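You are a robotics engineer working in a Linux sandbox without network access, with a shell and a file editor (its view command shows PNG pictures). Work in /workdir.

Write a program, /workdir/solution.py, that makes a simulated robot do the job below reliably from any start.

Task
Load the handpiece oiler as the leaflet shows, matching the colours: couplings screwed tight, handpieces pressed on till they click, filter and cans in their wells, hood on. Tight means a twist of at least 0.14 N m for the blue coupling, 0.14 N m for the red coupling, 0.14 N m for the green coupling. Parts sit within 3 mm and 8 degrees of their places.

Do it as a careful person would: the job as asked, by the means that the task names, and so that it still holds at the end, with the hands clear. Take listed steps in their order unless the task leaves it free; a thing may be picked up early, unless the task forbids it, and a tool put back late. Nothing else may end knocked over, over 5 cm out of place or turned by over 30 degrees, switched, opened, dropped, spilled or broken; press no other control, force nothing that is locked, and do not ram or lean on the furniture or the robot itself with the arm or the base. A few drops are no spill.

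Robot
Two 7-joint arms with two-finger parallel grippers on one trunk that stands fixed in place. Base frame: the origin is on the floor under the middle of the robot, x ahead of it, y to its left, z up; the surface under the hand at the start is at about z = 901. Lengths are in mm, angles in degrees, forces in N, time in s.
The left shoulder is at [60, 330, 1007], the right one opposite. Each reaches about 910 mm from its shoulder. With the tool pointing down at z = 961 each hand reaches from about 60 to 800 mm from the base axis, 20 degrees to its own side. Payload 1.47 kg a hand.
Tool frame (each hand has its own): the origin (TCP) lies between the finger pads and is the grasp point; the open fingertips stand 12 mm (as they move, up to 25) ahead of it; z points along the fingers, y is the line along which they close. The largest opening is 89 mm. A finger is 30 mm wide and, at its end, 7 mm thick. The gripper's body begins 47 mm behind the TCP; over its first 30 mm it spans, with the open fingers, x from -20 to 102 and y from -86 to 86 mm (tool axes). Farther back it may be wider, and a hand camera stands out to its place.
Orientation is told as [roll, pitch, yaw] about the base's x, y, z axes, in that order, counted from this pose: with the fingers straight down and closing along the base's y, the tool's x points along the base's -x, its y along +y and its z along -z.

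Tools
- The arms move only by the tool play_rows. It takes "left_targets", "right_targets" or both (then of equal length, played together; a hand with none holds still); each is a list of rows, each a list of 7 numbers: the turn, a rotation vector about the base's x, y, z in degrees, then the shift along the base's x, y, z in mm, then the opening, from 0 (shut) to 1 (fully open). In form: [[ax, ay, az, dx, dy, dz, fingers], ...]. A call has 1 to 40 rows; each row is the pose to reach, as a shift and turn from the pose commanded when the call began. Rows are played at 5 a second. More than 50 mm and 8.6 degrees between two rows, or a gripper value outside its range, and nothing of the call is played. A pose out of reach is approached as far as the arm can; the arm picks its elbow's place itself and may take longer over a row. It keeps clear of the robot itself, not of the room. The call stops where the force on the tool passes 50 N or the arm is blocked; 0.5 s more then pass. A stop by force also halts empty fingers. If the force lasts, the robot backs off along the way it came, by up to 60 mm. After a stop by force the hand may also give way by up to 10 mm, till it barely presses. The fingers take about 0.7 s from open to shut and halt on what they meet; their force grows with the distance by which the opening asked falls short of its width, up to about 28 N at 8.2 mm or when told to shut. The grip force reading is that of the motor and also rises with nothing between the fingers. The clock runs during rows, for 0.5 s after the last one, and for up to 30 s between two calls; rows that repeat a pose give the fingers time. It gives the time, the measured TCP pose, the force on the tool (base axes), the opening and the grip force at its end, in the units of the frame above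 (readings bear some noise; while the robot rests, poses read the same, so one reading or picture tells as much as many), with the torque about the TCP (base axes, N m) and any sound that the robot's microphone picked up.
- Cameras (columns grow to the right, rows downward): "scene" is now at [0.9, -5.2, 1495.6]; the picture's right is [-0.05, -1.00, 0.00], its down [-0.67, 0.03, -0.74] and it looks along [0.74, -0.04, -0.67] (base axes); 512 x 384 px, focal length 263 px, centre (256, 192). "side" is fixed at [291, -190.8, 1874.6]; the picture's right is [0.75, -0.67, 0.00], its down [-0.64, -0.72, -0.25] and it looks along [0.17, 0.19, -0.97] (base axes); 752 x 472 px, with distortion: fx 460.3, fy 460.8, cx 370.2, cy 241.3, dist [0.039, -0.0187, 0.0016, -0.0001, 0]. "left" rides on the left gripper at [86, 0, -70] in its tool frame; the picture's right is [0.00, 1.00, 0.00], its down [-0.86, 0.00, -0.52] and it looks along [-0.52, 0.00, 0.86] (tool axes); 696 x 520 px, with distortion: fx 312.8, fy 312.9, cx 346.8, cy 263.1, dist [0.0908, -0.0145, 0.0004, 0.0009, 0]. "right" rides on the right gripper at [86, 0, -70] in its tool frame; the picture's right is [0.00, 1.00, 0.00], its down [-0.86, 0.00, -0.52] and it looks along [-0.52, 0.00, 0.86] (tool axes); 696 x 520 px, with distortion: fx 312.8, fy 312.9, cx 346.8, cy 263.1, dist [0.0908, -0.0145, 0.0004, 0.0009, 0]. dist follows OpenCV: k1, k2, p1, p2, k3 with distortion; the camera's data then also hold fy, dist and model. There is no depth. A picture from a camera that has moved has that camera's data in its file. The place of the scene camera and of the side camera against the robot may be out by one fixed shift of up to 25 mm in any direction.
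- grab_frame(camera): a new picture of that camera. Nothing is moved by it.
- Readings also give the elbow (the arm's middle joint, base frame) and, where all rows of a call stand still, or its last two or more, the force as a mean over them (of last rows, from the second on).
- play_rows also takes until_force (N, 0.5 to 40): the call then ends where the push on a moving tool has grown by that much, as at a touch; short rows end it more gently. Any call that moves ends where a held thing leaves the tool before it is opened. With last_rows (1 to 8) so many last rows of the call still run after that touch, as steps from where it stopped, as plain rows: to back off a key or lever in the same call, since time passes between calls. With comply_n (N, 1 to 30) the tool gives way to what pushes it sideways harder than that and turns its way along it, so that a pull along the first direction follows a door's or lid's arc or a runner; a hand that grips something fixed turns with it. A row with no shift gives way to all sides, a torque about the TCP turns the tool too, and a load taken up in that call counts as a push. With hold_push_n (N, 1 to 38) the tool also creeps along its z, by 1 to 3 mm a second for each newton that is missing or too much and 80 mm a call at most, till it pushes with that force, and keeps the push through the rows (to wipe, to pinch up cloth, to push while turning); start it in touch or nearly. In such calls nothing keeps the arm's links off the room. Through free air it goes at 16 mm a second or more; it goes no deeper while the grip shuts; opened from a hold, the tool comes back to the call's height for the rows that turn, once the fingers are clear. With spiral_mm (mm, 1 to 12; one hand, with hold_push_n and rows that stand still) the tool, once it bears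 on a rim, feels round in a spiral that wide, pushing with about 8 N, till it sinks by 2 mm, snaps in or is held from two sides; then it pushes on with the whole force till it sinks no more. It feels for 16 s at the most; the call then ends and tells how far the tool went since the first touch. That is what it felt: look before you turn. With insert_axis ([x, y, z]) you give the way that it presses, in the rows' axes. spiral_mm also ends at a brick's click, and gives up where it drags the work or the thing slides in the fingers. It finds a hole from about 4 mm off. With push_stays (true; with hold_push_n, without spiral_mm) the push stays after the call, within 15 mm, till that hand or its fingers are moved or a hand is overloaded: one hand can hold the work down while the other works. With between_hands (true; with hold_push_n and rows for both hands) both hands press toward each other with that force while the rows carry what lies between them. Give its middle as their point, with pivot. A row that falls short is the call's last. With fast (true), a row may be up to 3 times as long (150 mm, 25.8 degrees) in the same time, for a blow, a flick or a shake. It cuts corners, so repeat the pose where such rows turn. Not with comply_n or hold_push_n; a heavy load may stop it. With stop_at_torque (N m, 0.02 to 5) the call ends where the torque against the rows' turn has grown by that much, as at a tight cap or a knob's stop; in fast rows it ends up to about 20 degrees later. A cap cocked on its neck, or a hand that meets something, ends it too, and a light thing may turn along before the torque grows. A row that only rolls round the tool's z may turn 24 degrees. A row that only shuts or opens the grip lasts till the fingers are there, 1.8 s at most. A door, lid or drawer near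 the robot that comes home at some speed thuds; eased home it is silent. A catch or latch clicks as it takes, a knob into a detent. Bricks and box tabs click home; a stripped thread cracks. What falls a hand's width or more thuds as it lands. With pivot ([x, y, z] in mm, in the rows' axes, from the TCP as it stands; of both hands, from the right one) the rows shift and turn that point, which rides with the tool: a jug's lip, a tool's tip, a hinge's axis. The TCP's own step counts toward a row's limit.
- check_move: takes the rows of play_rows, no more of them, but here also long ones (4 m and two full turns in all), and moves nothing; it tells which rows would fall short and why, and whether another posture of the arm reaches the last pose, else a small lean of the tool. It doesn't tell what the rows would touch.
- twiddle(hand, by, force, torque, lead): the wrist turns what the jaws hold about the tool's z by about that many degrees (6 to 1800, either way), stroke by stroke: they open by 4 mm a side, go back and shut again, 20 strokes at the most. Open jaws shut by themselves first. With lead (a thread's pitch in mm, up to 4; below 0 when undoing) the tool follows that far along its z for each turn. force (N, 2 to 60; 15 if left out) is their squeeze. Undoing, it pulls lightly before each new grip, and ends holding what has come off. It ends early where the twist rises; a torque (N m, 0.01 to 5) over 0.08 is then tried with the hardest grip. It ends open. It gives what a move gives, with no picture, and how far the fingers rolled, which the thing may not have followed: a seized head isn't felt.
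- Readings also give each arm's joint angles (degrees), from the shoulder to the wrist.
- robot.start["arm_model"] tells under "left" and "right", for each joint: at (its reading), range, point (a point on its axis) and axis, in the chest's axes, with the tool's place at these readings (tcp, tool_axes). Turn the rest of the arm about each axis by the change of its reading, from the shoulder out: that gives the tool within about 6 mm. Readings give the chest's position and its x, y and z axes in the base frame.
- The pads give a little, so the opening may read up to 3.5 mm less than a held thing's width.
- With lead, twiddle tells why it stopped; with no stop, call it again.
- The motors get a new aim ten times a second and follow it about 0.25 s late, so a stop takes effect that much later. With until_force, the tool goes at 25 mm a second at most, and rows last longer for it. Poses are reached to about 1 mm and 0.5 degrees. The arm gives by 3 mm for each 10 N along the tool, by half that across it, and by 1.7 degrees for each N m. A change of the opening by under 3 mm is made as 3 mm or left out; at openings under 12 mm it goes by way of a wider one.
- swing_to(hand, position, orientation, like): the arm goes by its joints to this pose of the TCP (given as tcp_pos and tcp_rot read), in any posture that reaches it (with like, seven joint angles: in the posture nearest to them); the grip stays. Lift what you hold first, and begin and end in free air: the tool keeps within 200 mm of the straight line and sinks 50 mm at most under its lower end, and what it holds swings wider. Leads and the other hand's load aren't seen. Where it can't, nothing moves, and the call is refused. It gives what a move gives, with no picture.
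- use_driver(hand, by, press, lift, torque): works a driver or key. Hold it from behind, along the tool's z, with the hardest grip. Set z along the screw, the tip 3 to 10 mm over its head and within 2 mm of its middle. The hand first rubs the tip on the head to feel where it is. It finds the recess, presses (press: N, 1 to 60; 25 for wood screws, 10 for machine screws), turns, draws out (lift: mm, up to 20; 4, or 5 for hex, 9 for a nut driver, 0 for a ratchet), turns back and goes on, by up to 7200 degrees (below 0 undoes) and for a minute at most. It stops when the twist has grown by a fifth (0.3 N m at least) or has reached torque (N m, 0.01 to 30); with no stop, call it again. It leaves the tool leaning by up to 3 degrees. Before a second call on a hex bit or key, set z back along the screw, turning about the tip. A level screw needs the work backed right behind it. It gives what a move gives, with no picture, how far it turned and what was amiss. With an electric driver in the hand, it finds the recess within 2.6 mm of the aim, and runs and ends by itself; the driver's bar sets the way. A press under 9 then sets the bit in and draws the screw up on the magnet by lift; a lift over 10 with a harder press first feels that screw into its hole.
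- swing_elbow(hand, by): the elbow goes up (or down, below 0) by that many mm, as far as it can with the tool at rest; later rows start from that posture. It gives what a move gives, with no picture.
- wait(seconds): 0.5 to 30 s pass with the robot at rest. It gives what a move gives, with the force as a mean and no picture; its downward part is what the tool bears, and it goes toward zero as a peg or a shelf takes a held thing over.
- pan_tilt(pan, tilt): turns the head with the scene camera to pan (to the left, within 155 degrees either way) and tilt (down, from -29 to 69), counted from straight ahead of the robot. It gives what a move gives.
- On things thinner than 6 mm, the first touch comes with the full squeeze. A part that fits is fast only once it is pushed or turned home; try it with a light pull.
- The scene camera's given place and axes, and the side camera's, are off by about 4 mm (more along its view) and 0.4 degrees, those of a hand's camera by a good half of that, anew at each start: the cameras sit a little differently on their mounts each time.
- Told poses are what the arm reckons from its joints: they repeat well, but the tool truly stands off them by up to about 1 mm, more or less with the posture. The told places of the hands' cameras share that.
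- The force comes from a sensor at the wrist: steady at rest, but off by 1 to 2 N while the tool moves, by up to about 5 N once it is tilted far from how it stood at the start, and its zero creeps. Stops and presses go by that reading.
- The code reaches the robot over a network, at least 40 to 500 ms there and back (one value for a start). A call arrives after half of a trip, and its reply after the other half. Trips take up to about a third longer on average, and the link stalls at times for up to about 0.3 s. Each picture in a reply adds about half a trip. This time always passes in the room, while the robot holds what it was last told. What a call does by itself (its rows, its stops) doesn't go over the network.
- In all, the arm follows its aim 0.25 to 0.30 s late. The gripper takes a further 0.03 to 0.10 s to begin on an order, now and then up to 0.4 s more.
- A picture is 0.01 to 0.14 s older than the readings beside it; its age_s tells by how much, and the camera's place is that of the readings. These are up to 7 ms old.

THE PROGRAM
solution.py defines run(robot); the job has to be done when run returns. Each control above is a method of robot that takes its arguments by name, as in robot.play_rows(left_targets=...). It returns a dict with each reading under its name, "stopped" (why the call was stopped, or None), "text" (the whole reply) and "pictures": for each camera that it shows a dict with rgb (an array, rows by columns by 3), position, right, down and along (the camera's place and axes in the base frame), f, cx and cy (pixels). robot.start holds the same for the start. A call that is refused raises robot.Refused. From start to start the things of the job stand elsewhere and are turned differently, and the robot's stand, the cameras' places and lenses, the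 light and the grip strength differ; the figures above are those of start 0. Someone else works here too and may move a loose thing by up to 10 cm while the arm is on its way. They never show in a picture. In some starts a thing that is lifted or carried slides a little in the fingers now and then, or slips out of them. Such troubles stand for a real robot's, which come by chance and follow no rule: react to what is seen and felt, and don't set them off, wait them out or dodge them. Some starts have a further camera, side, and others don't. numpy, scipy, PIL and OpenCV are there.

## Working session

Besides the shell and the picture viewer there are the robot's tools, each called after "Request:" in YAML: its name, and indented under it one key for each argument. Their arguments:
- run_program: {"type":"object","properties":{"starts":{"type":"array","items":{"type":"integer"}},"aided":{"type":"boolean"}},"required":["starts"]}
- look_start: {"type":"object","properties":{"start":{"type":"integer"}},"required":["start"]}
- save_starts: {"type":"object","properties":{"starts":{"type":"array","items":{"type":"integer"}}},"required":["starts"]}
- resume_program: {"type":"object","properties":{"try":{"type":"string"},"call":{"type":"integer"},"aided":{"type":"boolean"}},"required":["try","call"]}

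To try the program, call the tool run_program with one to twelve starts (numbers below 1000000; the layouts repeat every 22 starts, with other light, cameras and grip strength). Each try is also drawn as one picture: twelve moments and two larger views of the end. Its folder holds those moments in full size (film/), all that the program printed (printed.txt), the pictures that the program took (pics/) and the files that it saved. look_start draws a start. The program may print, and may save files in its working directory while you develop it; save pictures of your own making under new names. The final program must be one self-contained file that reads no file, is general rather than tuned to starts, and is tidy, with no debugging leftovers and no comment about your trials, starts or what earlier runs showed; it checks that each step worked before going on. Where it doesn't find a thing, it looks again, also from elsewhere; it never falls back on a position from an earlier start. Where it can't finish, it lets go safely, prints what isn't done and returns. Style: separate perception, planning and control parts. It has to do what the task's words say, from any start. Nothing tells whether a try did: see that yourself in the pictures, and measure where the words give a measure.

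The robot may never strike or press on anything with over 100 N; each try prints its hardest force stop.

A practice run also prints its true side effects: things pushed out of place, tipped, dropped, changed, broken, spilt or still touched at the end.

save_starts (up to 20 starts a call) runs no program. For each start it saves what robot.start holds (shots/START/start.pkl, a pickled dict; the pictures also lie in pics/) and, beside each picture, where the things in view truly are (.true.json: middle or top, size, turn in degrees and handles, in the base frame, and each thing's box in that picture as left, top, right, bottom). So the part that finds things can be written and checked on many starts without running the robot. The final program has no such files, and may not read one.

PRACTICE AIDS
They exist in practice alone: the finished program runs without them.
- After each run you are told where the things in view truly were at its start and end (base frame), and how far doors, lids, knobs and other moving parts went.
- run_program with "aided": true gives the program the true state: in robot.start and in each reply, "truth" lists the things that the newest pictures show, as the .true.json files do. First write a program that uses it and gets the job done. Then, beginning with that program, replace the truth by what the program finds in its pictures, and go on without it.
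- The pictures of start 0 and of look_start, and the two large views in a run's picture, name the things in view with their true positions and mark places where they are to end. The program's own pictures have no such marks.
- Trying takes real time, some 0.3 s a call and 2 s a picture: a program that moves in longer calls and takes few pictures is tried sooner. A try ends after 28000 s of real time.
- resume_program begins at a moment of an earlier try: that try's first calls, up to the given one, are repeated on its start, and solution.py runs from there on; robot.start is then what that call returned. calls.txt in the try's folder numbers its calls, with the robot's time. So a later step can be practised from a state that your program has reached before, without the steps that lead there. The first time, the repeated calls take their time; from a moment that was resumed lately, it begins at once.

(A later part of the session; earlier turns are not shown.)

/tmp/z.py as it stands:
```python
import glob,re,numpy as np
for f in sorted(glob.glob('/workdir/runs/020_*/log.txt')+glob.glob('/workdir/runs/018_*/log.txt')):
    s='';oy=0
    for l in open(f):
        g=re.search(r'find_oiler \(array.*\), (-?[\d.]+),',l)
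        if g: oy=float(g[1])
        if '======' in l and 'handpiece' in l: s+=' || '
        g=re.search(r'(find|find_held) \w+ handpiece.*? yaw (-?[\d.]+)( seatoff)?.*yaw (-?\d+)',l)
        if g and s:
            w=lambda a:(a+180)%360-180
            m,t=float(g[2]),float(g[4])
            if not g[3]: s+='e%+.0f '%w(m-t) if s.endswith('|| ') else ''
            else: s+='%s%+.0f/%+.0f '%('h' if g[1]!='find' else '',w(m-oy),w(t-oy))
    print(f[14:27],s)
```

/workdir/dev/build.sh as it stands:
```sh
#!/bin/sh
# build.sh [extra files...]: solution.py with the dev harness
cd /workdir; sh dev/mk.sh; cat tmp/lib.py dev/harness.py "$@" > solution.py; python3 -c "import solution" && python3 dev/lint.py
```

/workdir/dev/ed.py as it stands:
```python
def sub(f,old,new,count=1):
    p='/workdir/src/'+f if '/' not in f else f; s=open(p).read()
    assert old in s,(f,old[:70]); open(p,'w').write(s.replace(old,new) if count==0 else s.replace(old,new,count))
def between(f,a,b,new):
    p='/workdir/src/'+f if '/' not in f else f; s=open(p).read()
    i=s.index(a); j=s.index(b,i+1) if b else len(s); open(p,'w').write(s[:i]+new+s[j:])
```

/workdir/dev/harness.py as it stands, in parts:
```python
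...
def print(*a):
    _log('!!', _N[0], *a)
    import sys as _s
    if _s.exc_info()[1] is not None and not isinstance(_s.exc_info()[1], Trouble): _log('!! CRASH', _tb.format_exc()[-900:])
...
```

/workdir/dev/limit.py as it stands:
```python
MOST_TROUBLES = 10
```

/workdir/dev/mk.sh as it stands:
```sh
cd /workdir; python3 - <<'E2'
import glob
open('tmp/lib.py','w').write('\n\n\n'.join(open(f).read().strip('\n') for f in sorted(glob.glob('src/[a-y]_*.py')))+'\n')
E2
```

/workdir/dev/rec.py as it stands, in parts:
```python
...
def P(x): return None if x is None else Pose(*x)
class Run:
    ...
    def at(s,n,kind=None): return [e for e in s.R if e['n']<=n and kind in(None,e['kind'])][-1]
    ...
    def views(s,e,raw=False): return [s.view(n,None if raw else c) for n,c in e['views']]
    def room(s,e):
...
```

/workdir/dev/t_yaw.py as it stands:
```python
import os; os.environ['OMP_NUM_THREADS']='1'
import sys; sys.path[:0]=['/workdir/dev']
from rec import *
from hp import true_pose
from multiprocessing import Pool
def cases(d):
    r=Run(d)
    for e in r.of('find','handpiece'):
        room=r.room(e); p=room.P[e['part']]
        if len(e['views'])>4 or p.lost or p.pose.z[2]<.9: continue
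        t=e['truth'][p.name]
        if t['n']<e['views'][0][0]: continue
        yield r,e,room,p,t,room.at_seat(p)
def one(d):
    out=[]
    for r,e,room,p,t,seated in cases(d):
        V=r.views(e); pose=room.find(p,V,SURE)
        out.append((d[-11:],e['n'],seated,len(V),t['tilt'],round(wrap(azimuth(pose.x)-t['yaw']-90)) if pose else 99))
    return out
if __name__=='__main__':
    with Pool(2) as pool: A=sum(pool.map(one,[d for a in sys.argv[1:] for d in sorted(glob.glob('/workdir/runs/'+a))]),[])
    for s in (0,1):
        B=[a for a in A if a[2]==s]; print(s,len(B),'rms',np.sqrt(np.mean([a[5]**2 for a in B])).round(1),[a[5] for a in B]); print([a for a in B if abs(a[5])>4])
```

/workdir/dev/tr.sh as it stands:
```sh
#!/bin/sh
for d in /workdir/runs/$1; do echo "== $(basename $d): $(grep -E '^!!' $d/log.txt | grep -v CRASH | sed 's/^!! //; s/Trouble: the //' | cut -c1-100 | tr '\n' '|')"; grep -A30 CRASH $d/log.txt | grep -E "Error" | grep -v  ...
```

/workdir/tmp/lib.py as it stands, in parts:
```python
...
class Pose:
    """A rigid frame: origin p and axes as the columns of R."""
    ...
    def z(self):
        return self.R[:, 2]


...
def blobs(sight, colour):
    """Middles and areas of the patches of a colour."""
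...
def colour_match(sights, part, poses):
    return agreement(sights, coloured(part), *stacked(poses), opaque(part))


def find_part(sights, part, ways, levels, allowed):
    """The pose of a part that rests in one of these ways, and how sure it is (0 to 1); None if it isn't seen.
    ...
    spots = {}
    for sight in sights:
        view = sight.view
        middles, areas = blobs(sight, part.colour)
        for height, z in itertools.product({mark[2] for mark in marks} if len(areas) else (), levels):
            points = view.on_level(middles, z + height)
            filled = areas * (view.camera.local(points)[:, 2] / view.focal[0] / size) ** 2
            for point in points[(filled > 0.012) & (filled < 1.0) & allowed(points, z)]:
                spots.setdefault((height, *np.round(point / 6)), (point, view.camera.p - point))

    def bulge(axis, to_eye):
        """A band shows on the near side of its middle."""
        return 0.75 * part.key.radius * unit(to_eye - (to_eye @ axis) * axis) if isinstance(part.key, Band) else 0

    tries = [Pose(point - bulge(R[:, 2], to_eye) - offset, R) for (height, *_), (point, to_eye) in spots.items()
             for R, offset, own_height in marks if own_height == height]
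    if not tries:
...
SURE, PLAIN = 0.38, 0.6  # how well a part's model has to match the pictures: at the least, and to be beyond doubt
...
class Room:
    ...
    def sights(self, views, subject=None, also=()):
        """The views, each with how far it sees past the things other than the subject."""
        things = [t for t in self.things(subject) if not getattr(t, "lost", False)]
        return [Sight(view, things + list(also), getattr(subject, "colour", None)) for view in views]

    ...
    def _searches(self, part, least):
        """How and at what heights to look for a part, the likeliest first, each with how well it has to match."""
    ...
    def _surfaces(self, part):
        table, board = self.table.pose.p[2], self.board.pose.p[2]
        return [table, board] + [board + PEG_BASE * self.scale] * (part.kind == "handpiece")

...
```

View /workdir/tmp/m.png

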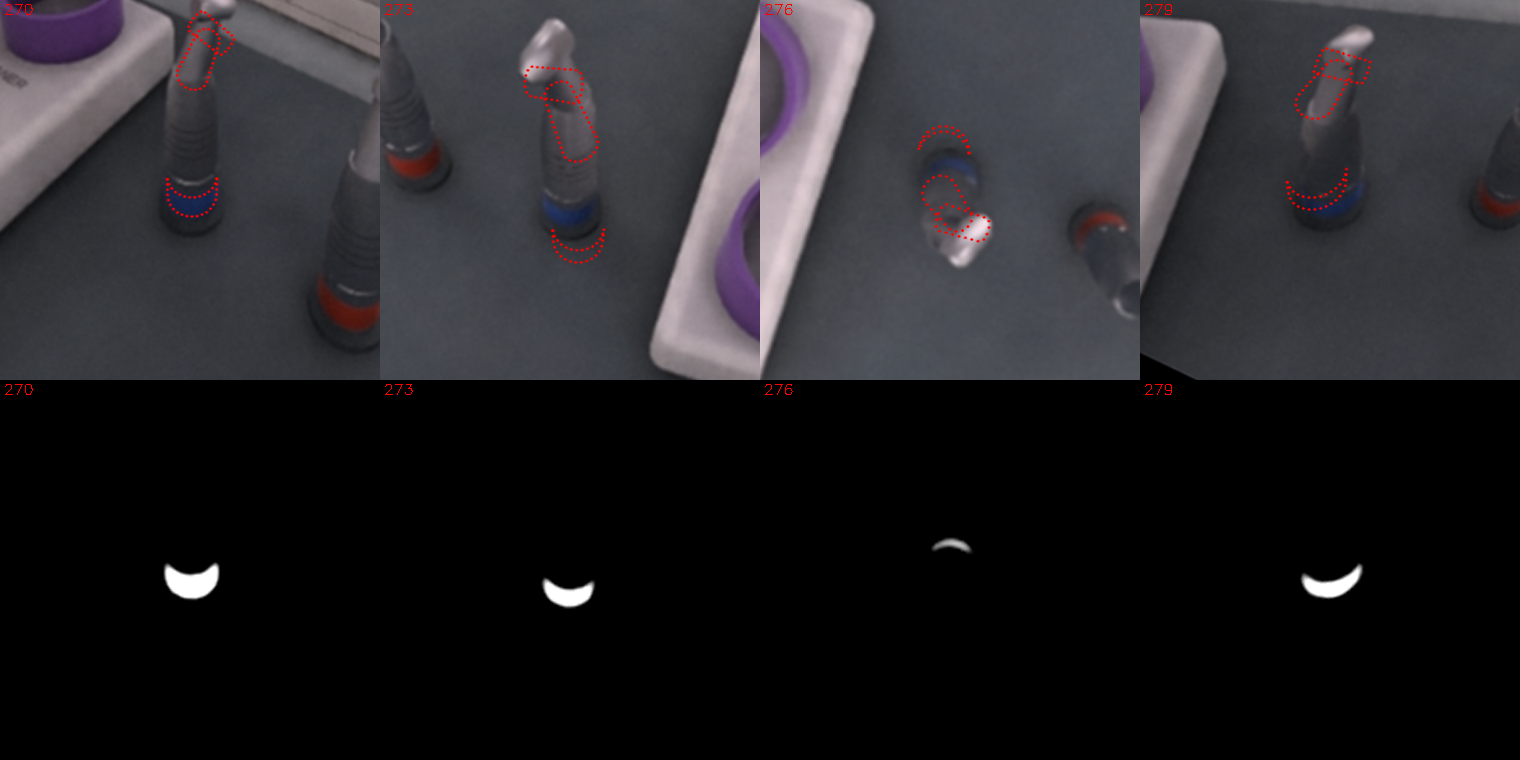

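```bash
cd /workdir; cat > /tmp/a.py <<'E'
import sys; sys.path.insert(0,'/workdir/dev')
from rec import *
R=Run('018_start78'); ims=[]
e=R.at(279,'find'); room=R.room(e); p=room.P[e['part']]; V=R.views(e); S=room.sights(V,p); t=e['truth'][p.name]
rp=lib.refine_part
def f(s,part,pose,*a,**k):
    r=rp(s,part,pose,*a,**k); print(pose.p,pose.z,colour_match(s,part,[pose]).round(2).tolist(),'->',r[0].p,round(r[1],2)); return r
lib.refine_part=f
print(p.lost,room._surfaces(p),room.table.pose.p)
for ways,levels,need in room._searches(p,SURE):
    pose,s=find_part(S,p,ways,levels,partial(room.may_rest_at,p)); print()
E
python3 /tmp/a.py; grep -n "class Thing" -A45 src/b_shapes.py
```

```text
False [np.float64(892.8726864015736), np.float64(900.5726864015736), np.float64(904.3987178289411)] [  0.    0.  892.9]
[ 667.4 -178.6  892.8] [0. 0. 1.] [0.45] -> [ 666.1 -179.6  895.2] 0.39
[ 653.1 -189.5  895.9] [0.8 0.6 0. ] [0.32] -> [ 653.3 -188.4  893.7] 0.24
[ 667.  -177.8  895.9] [-0.8 -0.6  0. ] [0.32] -> [ 667.3 -179.4  893.2] 0.27
[ 653.6 -186.8  892.8] [0. 0. 1.] [0.27] -> [ 655.5 -185.2  897.5] 0.14
[ 670.2 -185.9  895.8] [-1.  0.  0.] [0.24] -> [ 669.1 -186.1  892.7] 0.27
[ 652.  -185.9  895.8] [1. 0. 0.] [0.24] -> [ 650.3 -186.5  893.8] 0.27

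[ 651.3 -188.3  917.8] [0. 0. 1.] [0.38] -> [ 659.2 -184.2  906.4] 0.7
[ 636.5 -197.2  940.8] [0. 0. 1.] [0.28] -> [ 638.4 -196.3  939.7] 0.21
[ 635.7 -194.5  920.8] [0.9 0.3 0. ] [0.24] -> [ 635.3 -196.1  920.9] 0.17
[ 652.7 -188.3  920.8] [-0.9 -0.3  0. ] [0.24] -> [ 651.4 -189.8  919.6] 0.14
[ 667.  -183.4  917.8] [0. 0. 1.] [0.22] -> [ 664.8 -182.9  915.8] 0.16
[ 655.3 -187.7  920.8] [-0.9  0.3  0. ] [0.21] -> [ 656.1 -186.1  921.3] 0.16

94:class Thing:
95-    """A rigid thing made of convex solids."""
96-    name: str
97-    solids: list
98-    pose: Pose = None
99-    margin: float = 1.5  # how much farther than usual the robot keeps off it
100-
101-    def distance(self, points):
102-        local = self.pose.local(points)
103-        return np.min([s.distance(local) for s in self.solids], 0)
104-
105-
106-@dataclass(eq=False)
107-class Part(Thing):
108-    """A thing to be loaded. Its frame has the origin in the middle of its foot and z upward."""
109-    kind: str = ""
110-    seat: Pose = None           # where it belongs, in the oiler's frame
111-    entry: float = 0.0          # how high over the seat its foot meets the stud, spigot or rim that guides it
112-    rest: float = 0.0           # how high over the seat it stays until it is screwed or pressed home
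113-    width: float = 0.0          # between the fingers
114-    shank: tuple = ()           # the stretch of its axis that the fingers may hold
115-    finger_heights: tuple = ()  # heights over its foot down to which the fingers may reach
116-    lost: bool = True           # not seen at its pose, which then only tells where it last was
117-    fastened: bool = False      # screwed or pressed home since it was last taken
118-    done: bool = False          # seen to sit right after that
119-
120-    @property
121-    def key(self):
122-        """The solid by whose colour the part is known."""
123-        return self.solids[0]
124-
125-    @property
126-    def colour(self):
127-        return self.key.colour
128-
129-    @property
130-    def marks(self):
131-        return [s for s in self.solids if s.colour == self.colour]
132-
133-    @property
134-    def height(self):
135-        return max(s.corners(8)[:, 2].max() for s in self.solids)
136-
137-    @property
138-    def centre(self):
139-        return self.pose.at(np.mean([s.middle for s in self.marks], 0))
```

```bash
cd /workdir; cat >> /tmp/a.py <<'E'
cm=lib.colour_match
def g(s,part,poses):
    r=cm(s,part,poses)
    if len(poses)>5:
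        for q,x in zip(poses,r):
            if q.z[2]>.9: print('  try',q.p,round(x,2))
    return r
lib.colour_match=g; lib.refine_part=rp
ways,levels,_=room._searches(p,SURE)[0]
find_part(S,p,ways,levels,partial(room.may_rest_at,p))
print([blobs(s,'blue') for s in S]); print(cm(S,p,[Pose([659.6,-184.1,904.4])]).round(2).tolist())
E
python3 /tmp/a.py | tail -18
```

```text
[ 670.2 -185.9  895.8] [-1.  0.  0.] [0.24] -> [ 669.1 -186.1  892.7] 0.27
[ 652.  -185.9  895.8] [1. 0. 0.] [0.24] -> [ 650.3 -186.5  893.8] 0.27

[ 651.3 -188.3  917.8] [0. 0. 1.] [0.38] -> [ 659.2 -184.2  906.4] 0.7
[ 636.5 -197.2  940.8] [0. 0. 1.] [0.28] -> [ 638.4 -196.3  939.7] 0.21
[ 635.7 -194.5  920.8] [0.9 0.3 0. ] [0.24] -> [ 635.3 -196.1  920.9] 0.17
[ 652.7 -188.3  920.8] [-0.9 -0.3  0. ] [0.24] -> [ 651.4 -189.8  919.6] 0.14
[ 667.  -183.4  917.8] [0. 0. 1.] [0.22] -> [ 664.8 -182.9  915.8] 0.16
[ 655.3 -187.7  920.8] [-0.9  0.3  0. ] [0.21] -> [ 656.1 -186.1  921.3] 0.16

  try [ 667.4 -178.6  892.8] 0.45
  try [ 662.5 -181.6  900.5] 0.43
  try [ 653.6 -186.8  892.8] 0.27
  try [ 657.7 -185.8  900.5] 0.15
  try [ 657.3 -185.7  892.8] -0.1
[(array([[349.6, 119.9],
       [313.1, 445.1]]), array([316,  15], dtype=int32)), (array([[345.8, 335.4]]), array([173], dtype=int32)), (array([[343.6, 249.3]]), array([19], dtype=int32)), (array([[432.5, 100.3]]), array([185], dtype=int32))]
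[0.84]
```

```bash
cd /workdir; cat > /tmp/e.py <<'E'
import sys; sys.path.insert(0,'/workdir/dev')
from ed import *
sub('e_find.py','spots.setdefault((height, *np.round(point / 6)),','spots.setdefault((height, z, *np.round(point[:2] / 6)),')
E
python3 /tmp/e.py; sh dev/mk.sh; python3 dev/lint.py; python3 dev/t_yaw.py '018_start7[68]' | cut -c1-300; cp tmp/lib.py solution.py; cp tmp/lib.py tmp/final_021.py; python3 -c "import solution"; wc solution.py; grep -n "^import\|^from" solution.py
```

```text
lint done
0 8 rms 4.9 [-1, 1, -1, -9, -9, -4, -1, -3]
[('018_start76', 624, False, 4, 0, -9), ('018_start76', 624, False, 4, 0, -9)]
1 13 rms 1.6 [-1, -2, 0, 1, 1, 2, 1, 1, 2, 3, -1, 2, 2]
[]
  2356  13403 114114 solution.py
5:import itertools
6:from contextlib import contextmanager, suppress
7:from dataclasses import dataclass, replace
8:from functools import cached_property, lru_cache, partial
10:import cv2
11:import numpy as np
12:from scipy import ndimage
13:from scipy.optimize import least_squares
14:from scipy.sparse.csgraph import dijkstra
15:from scipy.spatial.transform import Rotation
16:from scipy.stats import theilslopes
```

```bash
cd /workdir; sh dev/build.sh dev/limit.py; df -h /workdir | tail -1; du -sh runs
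```

```text
lint done
/dev/vda        252G  8.1G   74G  10% /
6.4G	runs
```

Request:
run_program:
  starts: [113,214,308,309,310,311,312,313,314,315,316,317]
  aided: true

```text
start 113: the program ran to its end; ended at 1778 s after 896 calls; force stops 0; side effects: none; picture: runs/021_start113/film.png
truly, at the start (base frame, mm): oil can middle [579.0, 231.0, 977.0], turned -13.0 degrees; cleaner can middle [627.0, 415.0, 934.0], turned 4.0 degrees; mist filter middle [428.0, 308.0, 937.0], turned -5.0 degrees; splash hood middle [669.0, 249.0, 995.0], turned -89.0 degrees; blue coupling middle [748.0, -231.0, 921.0], turned 37.0 degrees; blue-ringed handpiece middle [628.0, -112.0, 971.0], turned -114.0 degrees; red coupling middle [420.0, 76.0, 921.0], turned -123.0 degrees; red-ringed handpiece middle [630.0, -174.0, 971.0], turned -89.0 degrees; green coupling middle [431.0, -39.0, 921.0], turned 78.0 degrees; green-ringed handpiece middle [630.0, -235.0, 971.0], turned -64.0 degrees; folded scrub top middle [619.0, -445.0, 936.0]; folded scrub top middle [612.0, -440.0, 917.0]; handpiece oiler middle [591.0, 34.0, 948.0], turned -89.0 degrees
truly, at the end (base frame, mm): oil can middle [645.0, 103.0, 1018.0], turned -51.0 degrees; cleaner can middle [647.0, -34.0, 1018.0], turned 9.0 degrees; mist filter middle [646.0, 35.0, 986.0], turned -34.0 degrees; splash hood middle [550.0, 33.0, 1036.0], turned -89.0 degrees; blue coupling middle [549.0, 95.0, 982.0], turned -15.0 degrees; blue-ringed handpiece middle [553.0, 95.0, 1032.0], turned -90.0 degrees; red coupling middle [550.0, 33.0, 982.0], turned 86.0 degrees; red-ringed handpiece middle [554.0, 34.0, 1032.0], turned -87.0 degrees; green coupling middle [551.0, -28.0, 982.0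], turned 83.0 degrees; green-ringed handpiece middle [554.0, -28.0, 1032.0], turned -86.0 degrees; rumpled scrub top middle [571.0, 518.0, 949.0], its own corners (two of the hem, then the upper outer ends) [[586.0, 419.0, 910.0], [550.0, 529.0, 909.0], [703.0, 444.0, 921.0], [511.0, 446.0, 908.0]], the middle of its top edge [601.0, 629.0, 912.0], 12% lying open; folded scrub top middle [619.0, -445.0, 936.0]; folded scrub top middle [612.0, -440.0, 917.0]

start 214: the program ran to its end; ended at 2276 s after 1031 calls; force stops 0; side effects: none; picture: runs/021_start214/film.png
truly, at the start (base frame, mm): oil can middle [532.0, 160.0, 975.0], turned -162.0 degrees; cleaner can middle [357.0, 225.0, 930.0], turned 91.0 degrees; mist filter middle [481.0, -101.0, 944.0], turned -109.0 degrees; splash hood middle [670.0, 227.0, 992.0], turned -87.0 degrees; blue coupling middle [585.0, -232.0, 928.0], turned 162.0 degrees; blue-ringed handpiece middle [642.0, -135.0, 968.0], turned -112.0 degrees; red coupling middle [504.0, -166.0, 928.0], turned -49.0 degrees; red-ringed handpiece middle [645.0, -196.0, 968.0], turned -87.0 degrees; green coupling middle [467.0, -281.0, 921.0], turned 130.0 degrees; green-ringed handpiece middle [648.0, -257.0, 968.0], turned -62.0 degrees; handpiece oiler middle [598.0, 10.0, 947.0], turned -87.0 degrees
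truly, at the end (base frame, mm): oil can middle [648.0, 79.0, 1014.0], turned 165.0 degrees; cleaner can middle [655.0, -53.0, 1014.0], turned 146.0 degrees; mist filter middle [652.0, 13.0, 983.0], turned -76.0 degrees; splash hood middle [559.0, 8.0, 1031.0], turned -87.0 degrees; blue coupling middle [555.0, 68.0, 980.0], turned 156.0 degrees; blue-ringed handpiece middle [559.0, 68.0, 1028.0], turned -87.0 degrees; red coupling middle [559.0, 8.0, 980.0], turned 161.0 degrees; red-ringed handpiece middle [562.0, 8.0, 1028.0], turned -84.0 degrees; green coupling middle [562.0, -52.0, 980.0], turned 142.0 degrees; green-ringed handpiece middle [565.0, -52.0, 1028.0], turned -84.0 degrees; rumpled scrub top middle [559.0, 490.0, 951.0], its own corners (two of the hem, then the upper outer ends) [[572.0, 397.0, 911.0], [539.0, 500.0, 909.0], [692.0, 417.0, 919.0], [503.0, 418.0, 908.0]], the middle of its top edge [585.0, 602.0, 912.0], 12% lying open; folded scrub top middle [644.0, -468.0, 936.0]; folded scrub top middle [638.0, -463.0, 917.0]

start 308: the program ran to its end; ended at 2175 s after 1126 calls; force stops 0; side effects: none; picture: runs/021_start308/film.png
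truly, at the start (base frame, mm): oil can middle [602.0, 87.0, 963.0], turned -95.0 degrees; cleaner can middle [447.0, 62.0, 955.0], turned 175.0 degrees; mist filter middle [515.0, 195.0, 935.0], turned -177.0 degrees; splash hood middle [700.0, 134.0, 978.0], turned -95.0 degrees; blue coupling middle [438.0, -26.0, 913.0], turned -79.0 degrees; blue-ringed handpiece middle [626.0, -210.0, 958.0], turned -120.0 degrees; red coupling middle [438.0, -249.0, 918.0], turned 139.0 degrees; red-ringed handpiece middle [622.0, -269.0, 958.0], turned -95.0 degrees; green coupling middle [456.0, -328.0, 921.0], turned 170.0 degrees; green-ringed handpiece middle [617.0, -329.0, 958.0], turned -70.0 degrees; handpiece oiler middle [603.0, -65.0, 938.0], turned -95.0 degrees; handpiece board middle [598.0, -65.0, 916.0], turned -95.0 degrees
truly, at the end (base frame, mm): oil can middle [656.0, -10.0, 998.0], turned -114.0 degrees; cleaner can middle [647.0, -128.0, 998.0], turned 6.0 degrees; mist filter middle [651.0, -70.0, 970.0], turned 171.0 degrees; splash hood middle [568.0, -63.0, 1014.0], turned -95.0 degrees; blue coupling middle [572.0, -9.0, 967.0], turned -118.0 degrees; blue-ringed handpiece middle [575.0, -9.0, 1011.0], turned -93.0 degrees; red coupling middle [568.0, -63.0, 967.0], turned -47.0 degrees; red-ringed handpiece middle [571.0, -63.0, 1011.0], turned -95.0 degrees; green coupling middle [564.0, -117.0, 967.0], turned -168.0 degrees; green-ringed handpiece middle [567.0, -117.0, 1011.0], turned -94.0 degrees; folded scrub top middle [586.0, -545.0, 930.0]; folded scrub top middle [580.0, -539.0, 911.0]; rumpled scrub top middle [628.0, 416.0, 945.0], its own corners (two of the hem, then the upper outer ends) [[629.0, 322.0, 905.0], [610.0, 428.0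, 903.0], [750.0, 325.0, 913.0], [563.0, 352.0, 902.0]], the middle of its top edge [669.0, 523.0, 906.0], 12% lying open

start 309: the program ran to its end; ended at 1730 s after 928 calls; force stops 0; side effects: none; picture: runs/021_start309/film.png
truly, at the start (base frame, mm): oil can middle [519.0, 198.0, 956.0], turned -118.0 degrees; cleaner can middle [471.0, -38.0, 956.0], turned 134.0 degrees; mist filter middle [431.0, 96.0, 921.0], turned 134.0 degrees; splash hood middle [673.0, 196.0, 972.0], turned -88.0 degrees; blue coupling middle [402.0, -287.0, 907.0], turned -113.0 degrees; blue-ringed handpiece middle [640.0, -165.0, 951.0], turned -113.0 degrees; red coupling middle [728.0, -275.0, 914.0], turned 77.0 degrees; red-ringed handpiece middle [643.0, -226.0, 951.0], turned -88.0 degrees; green coupling middle [495.0, -173.0, 914.0], turned 43.0 degrees; green-ringed handpiece middle [645.0, -287.0, 951.0], turned -63.0 degrees
truly, at the end (base frame, mm): oil can middle [643.0, 42.0, 992.0], turned -131.0 degrees; cleaner can middle [648.0, -78.0, 992.0], turned 126.0 degrees; mist filter middle [645.0, -18.0, 964.0], turned 137.0 degrees; splash hood middle [561.0, -22.0, 1008.0], turned -87.0 degrees; blue coupling middle [558.0, 32.0, 961.0], turned 166.0 degrees; blue-ringed handpiece middle [562.0, 32.0, 1005.0], turned -91.0 degrees; red coupling middle [561.0, -22.0, 961.0], turned -92.0 degrees; red-ringed handpiece middle [564.0, -22.0, 1005.0], turned -88.0 degrees; green coupling middle [563.0, -77.0, 961.0], turned -84.0 degrees; green-ringed handpiece middle [567.0, -76.0, 1005.0], turned -85.0 degrees; rumpled scrub top middle [562.0, 460.0, 938.0], its own corners (two of the hem, then the upper outer ends) [[575.0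, 367.0, 898.0], [543.0, 470.0, 896.0], [695.0, 386.0, 906.0], [506.0, 389.0, 895.0]], the middle of its top edge [590.0, 572.0, 899.0], 12% lying open; folded scrub top middle [638.0, -499.0, 923.0]; folded scrub top middle [632.0, -493.0, 904.0]

start 310: the program ran to its end; ended at 1675 s after 874 calls; force stops 0; side effects: none; picture: runs/021_start310/film.png
truly, at the start (base frame, mm): oil can middle [589.0, 228.0, 956.0], turned -87.0 degrees; cleaner can middle [605.0, 310.0, 956.0], turned 166.0 degrees; mist filter middle [749.0, 343.0, 919.0], turned 116.0 degrees; splash hood middle [678.0, 289.0, 971.0], turned -87.0 degrees; blue coupling middle [494.0, 44.0, 912.0], turned 73.0 degrees; blue-ringed handpiece middle [652.0, -75.0, 950.0], turned -112.0 degrees; red coupling middle [717.0, -211.0, 912.0], turned 50.0 degrees; red-ringed handpiece middle [656.0, -137.0, 950.0], turned -87.0 degrees; green coupling middle [765.0, -188.0, 904.0], turned -73.0 degrees; green-ringed handpiece middle [659.0, -199.0, 950.0], turned -62.0 degrees; folded scrub top middle [657.0, -407.0, 920.0]; folded scrub top middle [651.0, -402.0, 901.0]; handpiece oiler middle [610.0, 70.0, 929.0], turned -87.0 degrees
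truly, at the end (base frame, mm): oil can middle [657.0, 134.0, 992.0], turned -83.0 degrees; cleaner can middle [664.0, 11.0, 992.0], turned 154.0 degrees; mist filter middle [660.0, 73.0, 963.0], turned 89.0 degrees; splash hood middle [573.0, 69.0, 1008.0], turned -87.0 degrees; blue coupling middle [570.0, 124.0, 960.0], turned -88.0 degrees; blue-ringed handpiece middle [574.0, 124.0, 1005.0], turned -87.0 degrees; red coupling middle [573.0, 68.0, 960.0], turned -160.0 degrees; red-ringed handpiece middle [577.0, 68.0, 1005.0], turned -87.0 degrees; green coupling middle [576.0, 12.0, 960.0], turned -150.0 degrees; green-ringed handpiece middle [580.0, 12.0, 1005.0], turned -87.0 degrees; rumpled scrub top middle [571.0, 551.0, 935.0], its own corners (two of the hem, then the upper outer ends) [[584.0, 457.0, 895.0], [551.0, 560.0, 893.0], [704.0, 478.0, 904.0], [515.0, 479.0, 893.0]], the middle of its top edge [597.0, 663.0, 896.0], 12% lying open

start 311: the program ran to its end; ended at 1750 s after 903 calls; force stops 0; side effects: none; picture: runs/021_start311/film.png
truly, at the start (base frame, mm): oil can middle [579.0, 231.0, 977.0], turned -13.0 degrees; cleaner can middle [627.0, 415.0, 934.0], turned 4.0 degrees; mist filter middle [428.0, 308.0, 937.0], turned -5.0 degrees; splash hood middle [669.0, 249.0, 995.0], turned -89.0 degrees; blue coupling middle [748.0, -231.0, 921.0], turned 37.0 degrees; blue-ringed handpiece middle [628.0, -112.0, 971.0], turned -114.0 degrees; red coupling middle [420.0, 76.0, 921.0], turned -123.0 degrees; red-ringed handpiece middle [630.0, -174.0, 971.0], turned -89.0 degrees; green coupling middle [431.0, -39.0, 921.0], turned 78.0 degrees; green-ringed handpiece middle [630.0, -235.0, 971.0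], turned -64.0 degrees; rumpled scrub top middle [572.0, 518.0, 948.0], its own corners (two of the hem, then the upper outer ends) [[586.0, 418.0, 911.0], [550.0, 529.0, 909.0], [702.0, 444.0, 920.0], [511.0, 446.0, 908.0]], the middle of its top edge [601.0, 629.0, 912.0], 12% lying open; handpiece oiler middle [591.0, 34.0, 948.0], turned -89.0 degrees; handpiece board middle [585.0, 34.0, 922.0], turned -89.0 degrees
truly, at the end (base frame, mm): oil can middle [645.0, 103.0, 1018.0], turned -57.0 degrees; cleaner can middle [647.0, -34.0, 1018.0], turned 8.0 degrees; mist filter middle [646.0, 34.0, 986.0], turned -33.0 degrees; splash hood middle [550.0, 34.0, 1036.0], turned -89.0 degrees; blue coupling middle [549.0, 95.0, 982.0], turned -22.0 degrees; blue-ringed handpiece middle [553.0, 95.0, 1032.0], turned -89.0 degrees; red coupling middle [550.0, 33.0, 982.0], turned 86.0 degrees; red-ringed handpiece middle [554.0, 34.0, 1032.0], turned -88.0 degrees; green coupling middle [551.0, -29.0, 982.0], turned -69.0 degrees; green-ringed handpiece middle [555.0, -28.0, 1032.0], turned -89.0 degrees; rumpled scrub top middle [571.0, 518.0, 948.0], its own corners (two of the hem, then the upper outer ends) [[586.0, 418.0, 910.0], [550.0, 529.0, 909.0], [703.0, 444.0, 920.0], [511.0, 446.0, 908.0]], the middle of its top edge [601.0, 629.0, 912.0], 12% lying open; folded scrub top middle [619.0, -445.0, 936.0]; folded scrub top middle [612.0, -440.0, 917.0]

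start 312: the program ran to its end; ended at 2007 s after 985 calls; force stops 0; side effects: none; picture: runs/021_start312/film.png
truly, at the start (base frame, mm): oil can middle [601.0, 78.0, 961.0], turned 50.0 degrees; cleaner can middle [657.0, 155.0, 961.0], turned -2.0 degrees; mist filter middle [580.0, 184.0, 932.0], turned 25.0 degrees; splash hood middle [748.0, 122.0, 978.0], turned -92.0 degrees; blue coupling middle [556.0, -335.0, 918.0], turned -110.0 degrees; blue-ringed handpiece middle [689.0, -230.0, 956.0], turned -117.0 degrees; red coupling middle [574.0, -238.0, 918.0], turned -108.0 degrees; red-ringed handpiece middle [686.0, -290.0, 956.0], turned -92.0 degrees; green coupling middle [474.0, -180.0, 910.0], turned -18.0 degrees; green-ringed handpiece middle [684.0, -351.0, 956.0], turned -67.0 degrees; rumpled scrub top middle [666.0, 398.0, 941.0], its own corners (two of the hem, then the upper outer ends) [[671.0, 304.0, 901.0], [648.0, 409.0, 899.0], [792.0, 312.0, 909.0], [604.0, 331.0, 899.0]], the middle of its top edge [703.0, 507.0, 902.0], 12% lying open
truly, at the end (base frame, mm): oil can middle [713.0, -24.0, 998.0], turned 48.0 degrees; cleaner can middle [708.0, -148.0, 998.0], turned -33.0 degrees; mist filter middle [710.0, -85.0, 969.0], turned 26.0 degrees; splash hood middle [623.0, -82.0, 1014.0], turned -92.0 degrees; blue coupling middle [625.0, -26.0, 966.0], turned -21.0 degrees; blue-ringed handpiece middle [629.0, -26.0, 1011.0], turned -92.0 degrees; red coupling middle [623.0, -83.0, 966.0], turned 118.0 degrees; red-ringed handpiece middle [626.0, -83.0, 1011.0], turned -91.0 degrees; green coupling middle [621.0, -139.0, 966.0], turned 54.0 degrees; green-ringed handpiece middle [624.0, -139.0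, 1011.0], turned -89.0 degrees

start 313: the program ran to its end; ended at 1657 s after 809 calls; force stops 0; side effects: none; picture: runs/021_start313/film.png
truly, at the start (base frame, mm): oil can middle [594.0, 173.0, 977.0], turned -92.0 degrees; cleaner can middle [372.0, 146.0, 931.0], turned -86.0 degrees; mist filter middle [544.0, 303.0, 946.0], turned -89.0 degrees; splash hood middle [675.0, 230.0, 994.0], turned 82.0 degrees; blue coupling middle [438.0, -195.0, 923.0], turned -24.0 degrees; blue-ringed handpiece middle [635.0, -123.0, 970.0], turned -117.0 degrees; red coupling middle [506.0, -178.0, 930.0], turned 143.0 degrees; red-ringed handpiece middle [633.0, -183.0, 970.0], turned -92.0 degrees; green coupling middle [485.0, 36.0, 930.0], turned -160.0 degrees; green-ringed handpiece middle [631.0, -242.0, 970.0], turned -67.0 degrees; handpiece oiler middle [603.0, 20.0, 949.0], turned -92.0 degrees; handpiece board middle [597.0, 20.0, 923.0], turned -92.0 degrees
truly, at the end (base frame, mm): oil can middle [658.0, 84.0, 1016.0], turned -168.0 degrees; cleaner can middle [655.0, -48.0, 1016.0], turned -84.0 degrees; mist filter middle [657.0, 18.0, 985.0], turned -121.0 degrees; splash hood middle [563.0, 21.0, 1033.0], turned 88.0 degrees; blue coupling middle [565.0, 81.0, 982.0], turned 151.0 degrees; blue-ringed handpiece middle [569.0, 81.0, 1030.0], turned -91.0 degrees; red coupling middle [563.0, 21.0, 982.0], turned 107.0 degrees; red-ringed handpiece middle [567.0, 21.0, 1030.0], turned -92.0 degrees; green coupling middle [562.0, -39.0, 982.0], turned 151.0 degrees; green-ringed handpiece middle [565.0, -39.0, 1030.0], turned -90.0 degrees; rumpled scrub top middle [603.0, 502.0, 953.0], its own corners (two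 of the hem, then the upper outer ends) [[609.0, 408.0, 913.0], [585.0, 513.0, 911.0], [730.0, 418.0, 921.0], [542.0, 435.0, 910.0]], the middle of its top edge [639.0, 612.0, 914.0], 12% lying open; folded scrub top middle [610.0, -460.0, 937.0]; folded scrub top middle [604.0, -454.0, 918.0]

start 314: the program ran to its end; ended at 1634 s after 841 calls; force stops 0; side effects: none; picture: runs/021_start314/film.png
truly, at the start (base frame, mm): oil can middle [589.0, 173.0, 975.0], turned 101.0 degrees; cleaner can middle [472.0, 53.0, 975.0], turned -160.0 degrees; mist filter middle [625.0, 276.0, 944.0], turned -109.0 degrees; splash hood middle [707.0, 206.0, 992.0], turned -97.0 degrees; blue coupling middle [462.0, -276.0, 929.0], turned -73.0 degrees; blue-ringed handpiece middle [618.0, -149.0, 969.0], turned -122.0 degrees; red coupling middle [649.0, -287.0, 929.0], turned -23.0 degrees; red-ringed handpiece middle [612.0, -211.0, 969.0], turned -97.0 degrees; green coupling middle [526.0, 169.0, 929.0], turned -138.0 degrees; green-ringed handpiece middle [604.0, -272.0, 969.0], turned -72.0 degrees; handpiece oiler middle [599.0, 2.0, 948.0], turned -97.0 degrees; handpiece board middle [594.0, 3.0, 922.0], turned -97.0 degrees
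truly, at the end (base frame, mm): oil can middle [660.0, 61.0, 1014.0], turned 94.0 degrees; cleaner can middle [645.0, -69.0, 1014.0], turned 179.0 degrees; mist filter middle [653.0, -4.0, 984.0], turned -130.0 degrees; splash hood middle [561.0, 7.0, 1031.0], turned -97.0 degrees; blue coupling middle [567.0, 66.0, 980.0], turned 150.0 degrees; blue-ringed handpiece middle [571.0, 65.0, 1028.0], turned -95.0 degrees; red coupling middle [561.0, 6.0, 980.0], turned 106.0 degrees; red-ringed handpiece middle [564.0, 6.0, 1028.0], turned -99.0 degrees; green coupling middle [554.0, -53.0, 980.0], turned 98.0 degrees; green-ringed handpiece middle [557.0, -53.0, 1028.0], turned -95.0 degrees; folded scrub top middle [565.0, -477.0, 937.0]; folded scrub top middle [560.0, -471.0, 918.0]; rumpled scrub top middle [641.0, 482.0, 952.0], its own corners (two of the hem, then the upper outer ends) [[639.0, 388.0, 912.0], [624.0, 495.0, 910.0], [760.0, 388.0, 920.0], [574.0, 420.0, 909.0]], the middle of its top edge [686.0, 588.0, 913.0], 12% lying open

start 315: the program ran to its end; ended at 1698 s after 857 calls; force stops 0; side effects: none; picture: runs/021_start315/film.png
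truly, at the start (base frame, mm): oil can middle [649.0, 108.0, 964.0], turned 14.0 degrees; cleaner can middle [487.0, 209.0, 956.0], turned 141.0 degrees; mist filter middle [468.0, -125.0, 914.0], turned -93.0 degrees; splash hood middle [730.0, 140.0, 980.0], turned -92.0 degrees; blue coupling middle [513.0, -344.0, 920.0], turned 156.0 degrees; blue-ringed handpiece middle [673.0, -213.0, 958.0], turned -117.0 degrees; red coupling middle [479.0, -59.0, 912.0], turned 65.0 degrees; red-ringed handpiece middle [671.0, -274.0, 958.0], turned -92.0 degrees; green coupling middle [525.0, -3.0, 920.0], turned 27.0 degrees; green-ringed handpiece middle [669.0, -334.0, 958.0], turned -67.0 degrees; handpiece oiler middle [643.0, -67.0, 938.0], turned -92.0 degrees; handpiece board middle [637.0, -67.0, 913.0], turned -92.0 degrees
truly, at the end (base frame, mm): oil can middle [697.0, -6.0, 1002.0], turned -3.0 degrees; cleaner can middle [692.0, -132.0, 1002.0], turned 110.0 degrees; mist filter middle [694.0, -69.0, 972.0], turned -133.0 degrees; splash hood middle [606.0, -66.0, 1018.0], turned -92.0 degrees; blue coupling middle [607.0, -9.0, 969.0], turned -42.0 degrees; blue-ringed handpiece middle [610.0, -9.0, 1015.0], turned -91.0 degrees; red coupling middle [605.0, -66.0, 969.0], turned 2.0 degrees; red-ringed handpiece middle [609.0, -66.0, 1015.0], turned -90.0 degrees; green coupling middle [603.0, -123.0, 969.0], turned 52.0 degrees; green-ringed handpiece middle [607.0, -123.0, 1015.0], turned -90.0 degrees; rumpled scrub top middle [645.0, 414.0, 943.0], its own corners (two of the hem, then the upper outer ends) [[650.0, 320.0, 903.0], [626.0, 426.0, 901.0], [771.0, 330.0, 911.0], [583.0, 347.0, 900.0]], the middle of its top edge [680.0, 524.0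, 904.0], 12% lying open; folded scrub top middle [648.0, -548.0, 927.0]; folded scrub top middle [642.0, -542.0, 908.0]

start 316: the program ran to its end; ended at 1513 s after 768 calls; force stops 0; side effects: none; picture: runs/021_start316/film.png
truly, at the start (base frame, mm): oil can middle [650.0, 244.0, 956.0], turned 31.0 degrees; cleaner can middle [637.0, 360.0, 956.0], turned 101.0 degrees; mist filter middle [475.0, 282.0, 907.0], turned 85.0 degrees; splash hood middle [742.0, 260.0, 972.0], turned -95.0 degrees; blue coupling middle [499.0, 84.0, 913.0], turned 47.0 degrees; blue-ringed handpiece middle [660.0, -99.0, 950.0], turned -120.0 degrees; red coupling middle [488.0, -207.0, 913.0], turned -26.0 degrees; red-ringed handpiece middle [655.0, -162.0, 950.0], turned -95.0 degrees; green coupling middle [551.0, -194.0, 913.0], turned 25.0 degrees; green-ringed handpiece middle [649.0, -224.0, 950.0], turned -70.0 degrees; folded scrub top middle [614.0, -427.0, 921.0]; folded scrub top middle [608.0, -421.0, 902.0]; handpiece oiler middle [637.0, 52.0, 930.0], turned -95.0 degrees; handpiece board middle [632.0, 53.0, 907.0], turned -95.0 degrees
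truly, at the end (base frame, mm): oil can middle [693.0, 109.0, 993.0], turned 26.0 degrees; cleaner can middle [681.0, -14.0, 993.0], turned 66.0 degrees; mist filter middle [688.0, 47.0, 965.0], turned 102.0 degrees; splash hood middle [601.0, 56.0, 1009.0], turned -95.0 degrees; blue coupling middle [606.0, 111.0, 961.0], turned -147.0 degrees; blue-ringed handpiece middle [609.0, 111.0, 1006.0], turned -94.0 degrees; red coupling middle [601.0, 56.0, 961.0], turned -152.0 degrees; red-ringed handpiece middle [604.0, 55.0, 1006.0], turned -95.0 degrees; green coupling middle [596.0, 0.0, 961.0], turned -169.0 degrees; green-ringed handpiece middle [599.0, 0.0, 1006.0], turned -97.0 degrees; folded scrub top middle [614.0, -427.0, 921.0]; folded scrub top middle [608.0, -421.0, 902.0]

start 317: the program ran to its end; ended at 1848 s after 875 calls; force stops 0; side effects: none; picture: runs/021_start317/film.png
truly, at the start (base frame, mm): oil can middle [621.0, 48.0, 973.0], turned -79.0 degrees; cleaner can middle [681.0, 109.0, 973.0], turned 42.0 degrees; mist filter middle [605.0, 158.0, 942.0], turned 16.0 degrees; splash hood middle [771.0, 61.0, 990.0], turned -104.0 degrees; blue coupling middle [468.0, -255.0, 926.0], turned -158.0 degrees; blue-ringed handpiece middle [644.0, -257.0, 966.0], turned -129.0 degrees; red coupling middle [514.0, 5.0, 918.0], turned 11.0 degrees; red-ringed handpiece middle [630.0, -313.0, 966.0], turned -104.0 degrees; green coupling middle [425.0, -341.0, 918.0], turned -44.0 degrees; green-ringed handpiece middle [615.0, -368.0, 966.0], turned -79.0 degrees; folded scrub top middle [546.0, -584.0, 933.0]; folded scrub top middle [542.0, -577.0, 914.0]; handpiece oiler middle [644.0, -114.0, 945.0], turned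 -104.0 degrees; handpiece board middle [639.0, -113.0, 918.0], turned -104.0 degrees
truly, at the end (base frame, mm): oil can middle [714.0, -62.0, 1013.0], turned -79.0 degrees; cleaner can middle [680.0, -193.0, 1013.0], turned 14.0 degrees; mist filter middle [697.0, -128.0, 981.0], turned 47.0 degrees; splash hood middle [606.0, -105.0, 1030.0], turned 76.0 degrees; blue coupling middle [620.0, -46.0, 978.0], turned 172.0 degrees; blue-ringed handpiece middle [624.0, -47.0, 1027.0], turned -102.0 degrees; red coupling middle [606.0, -105.0, 978.0], turned 136.0 degrees; red-ringed handpiece middle [609.0, -105.0, 1027.0], turned -102.0 degrees; green coupling middle [591.0, -163.0, 978.0], turned 116.0 degrees; green-ringed handpiece middle [594.0, -164.0, 1027.0], turned -104.0 degrees; folded scrub top middle [546.0, -584.0, 933.0]; folded scrub top middle [542.0, -577.0, 914.0]
```

```bash
cd /workdir; sh dev/tr.sh '021_*'; cat dev/score.py; sed -i "s#runs/020_\*/log.txt')+glob.glob('/workdir/runs/018_\*/log.txt')#runs/021_*/log.txt')#" /tmp/z.py; python3 /tmp/z.py
```

```text
== 021_start113: 896 The oiler is loaded.|896 calls 896 sim 1778 s real 2693 s cpu 246 done 10|
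== 021_start214: 682 mist filter isn't where it was.|724 mist filter isn't where it was.|772 mist filter isn't where it was.|813 mist filter isn't where it was.|854 mist filter isn't where it was.|1031 The oiler is loaded.|1031 calls 1031 sim 2276 s real 2913 s cpu 265 done 10|
== 021_start308: 48 blue coupling slipped out of the fingers.|278 green coupling slipped out of the fingers.|341 green coupling isn't where it was.|385 green coupling isn't where it was.|453 green coupling isn't where it was.|1126 The oiler is loaded.|1126 calls 1126 sim 2175 s real 2935 s cpu 330 done 10|
== 021_start309: 848 splash hood slipped out of the fingers.|928 The oiler is loaded.|928 calls 928 sim 1730 s real 2511 s cpu 231 done 10|
== 021_start310: 874 The oiler is loaded.|874 calls 874 sim 1675 s real 2420 s cpu 239 done 10|
== 021_start311: 231 fingers shut to 0 mm, not to the 28 mm of the green coupling.|903 The oiler is loaded.|903 calls 903 sim 1750 s real 2650 s cpu 253 done 10|
== 021_start312: 129 fingers shut to 0 mm, not to the 25 mm of the red coupling.|174 red coupling isn't where it was.|233 red coupling has slid too far in the fingers.|985 The oiler is loaded.|985 calls 985 sim 2007 s real 2747 s cpu 258 done 10|
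== 021_start313: 809 The oiler is loaded.|809 calls 809 sim 1656 s real 2375 s cpu 194 done 10|
== 021_start314: 763 splash hood isn't where it was.|841 The oiler is loaded.|841 calls 841 sim 1634 s real 2421 s cpu 203 done 10|
== 021_start315: 593 mist filter isn't where it was.|641 mist filter isn't where it was.|857 The oiler is loaded.|857 calls 857 sim 1698 s real 2420 s cpu 225 done 10|
== 021_start316: 768 The oiler is loaded.|768 calls 768 sim 1512 s real 2176 s cpu 172 done 10|
== 021_start317: 780 left arm fell short of its goal (None).|875 The oiler is loaded.|875 calls 875 sim 1848 s real 2591 s cpu 206 done 10|
import sys,numpy as np
# per line: start, oiler turn, then x y z of oil, cleaner, filter, hood(+turn), blue c, blue h(+turn), red c, red h(+turn), green c, green h(+turn)
for l in sys.stdin:
    a=list(map(float,l.split())); s,t=a[:2]; a=a[2:]; P=[];T=[]
    for k in(0,0,0,1,0,1,0,1,0,1): P.append(a[:3]); T+=a[3:3+k]; a=a[3+k:]
    P=np.array(P); c,n=np.cos(np.radians(t+90)),np.sin(np.radians(t+90)); L=P@np.array([[c,-n,0],[n,c,0],[0,0,1]])
    M=np.array([[52,64,96],[52,-64,96],[52,0,66],[-38,0,112.5],[-38,58,62.7],[-34.5,58,109.4],[-38,0,62.7],[-34.5,0,109.4],[-38,-58,62.7],[-34.5,-58,109.4]])
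    A=np.column_stack([M.ravel(),np.tile(np.eye(3),(10,1))]); x=np.linalg.lstsq(A,L.ravel(),rcond=None)[0]; r=np.linalg.norm((L.ravel()-A@x).reshape(10,3),axis=1)
    print(int(s),'scale %.2f'%x[0],'worst off %.1f mm'%r.max(),'turns',[int((T[0]-t+90)%180-90)]+[int(u-t) for u in T[1:]])
021_start113/  || e-1 h-0/-4 h-0/-4 -6/-6 +1/-1 +0/-1  || e-3 h+0/+9 +9/+9 +2/+2 +3/+2  || e-3 h-0/+2 +3/+2 +3/+3 
021_start214/  || e-1 h-0/+1 +1/+1 -0/-0  || e-1 h+0/+1 +2/+3 +3/+3  || e-2 h+0/+2 +2/+2 +1/+3 
021_start308/  || e-1 h+0/+2 +2/+2 +3/+2  || e+1 h+0/-0 +2/-0 +3/-0  || e+0 h+0/+0 +2/+0 +2/+0 
021_start309/  || e+2 h+0/-2 h+0/-2 -2/-2 -3/-4  || e-2 h-0/+2 +5/+2 +1/-2 +0/-0  || e+0 h+0/+10 h+0/+10 +14/+14 +2/+2 +2/+2 
021_start310/  || e+0 h-0/-0 -0/-0 -0/-0  || e-1 h-0/+1 +1/+1 +1/-0  || e-1 h+0/+1 -1/+1 +0/-0 
021_start311/  || e-1 h-0/+0 +2/+1 +1/+0  || e-1 h-0/+1 +1/+1 +1/+1  || e-3 h+0/+3 +4/+3 +0/+0 +0/+0 
021_start312/  || e+0 h+0/-1 -2/-1 -1/+0  || e-2 h-0/+16 h-0/+16 +20/+19 +1/+1 +2/+1  || e-3 h+0/+3 +1/+3 +2/+3 
021_start313/  || e-3 h-0/+4 +5/+4 +1/+1 +0/+1  || e+1 h-0/-1 -0/-0 +1/-0  || e-1 h+0/+2 +2/+2 +2/+2 
021_start314/  || e-1 h+0/+2 +2/+2 +2/+2  || e+2 h-0/-2 -2/-2 -2/-2  || e-1 h+0/+2 +4/+1 +4/+2 
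021_start315/  || e-1 h+0/+1 +0/+1 +1/+1  || e-2 h+0/+2 +4/+2 +3/+2  || e-1 h+0/+2 +3/+2 +3/+2 
021_start316/  || e-2 h+0/+1 +3/+1 +1/+1  || e-2 h+0/+1 +1/+1 +0/+0  || e-2 h-0/-2 -1/-2 -1/-2 
021_start317/  || e-3 h-0/+2 +2/+2 +1/+2  || e-2 h-0/+2 +3/+2 +3/+2  || e+0 h+0/+0 -0/-1 -0/+0 
```

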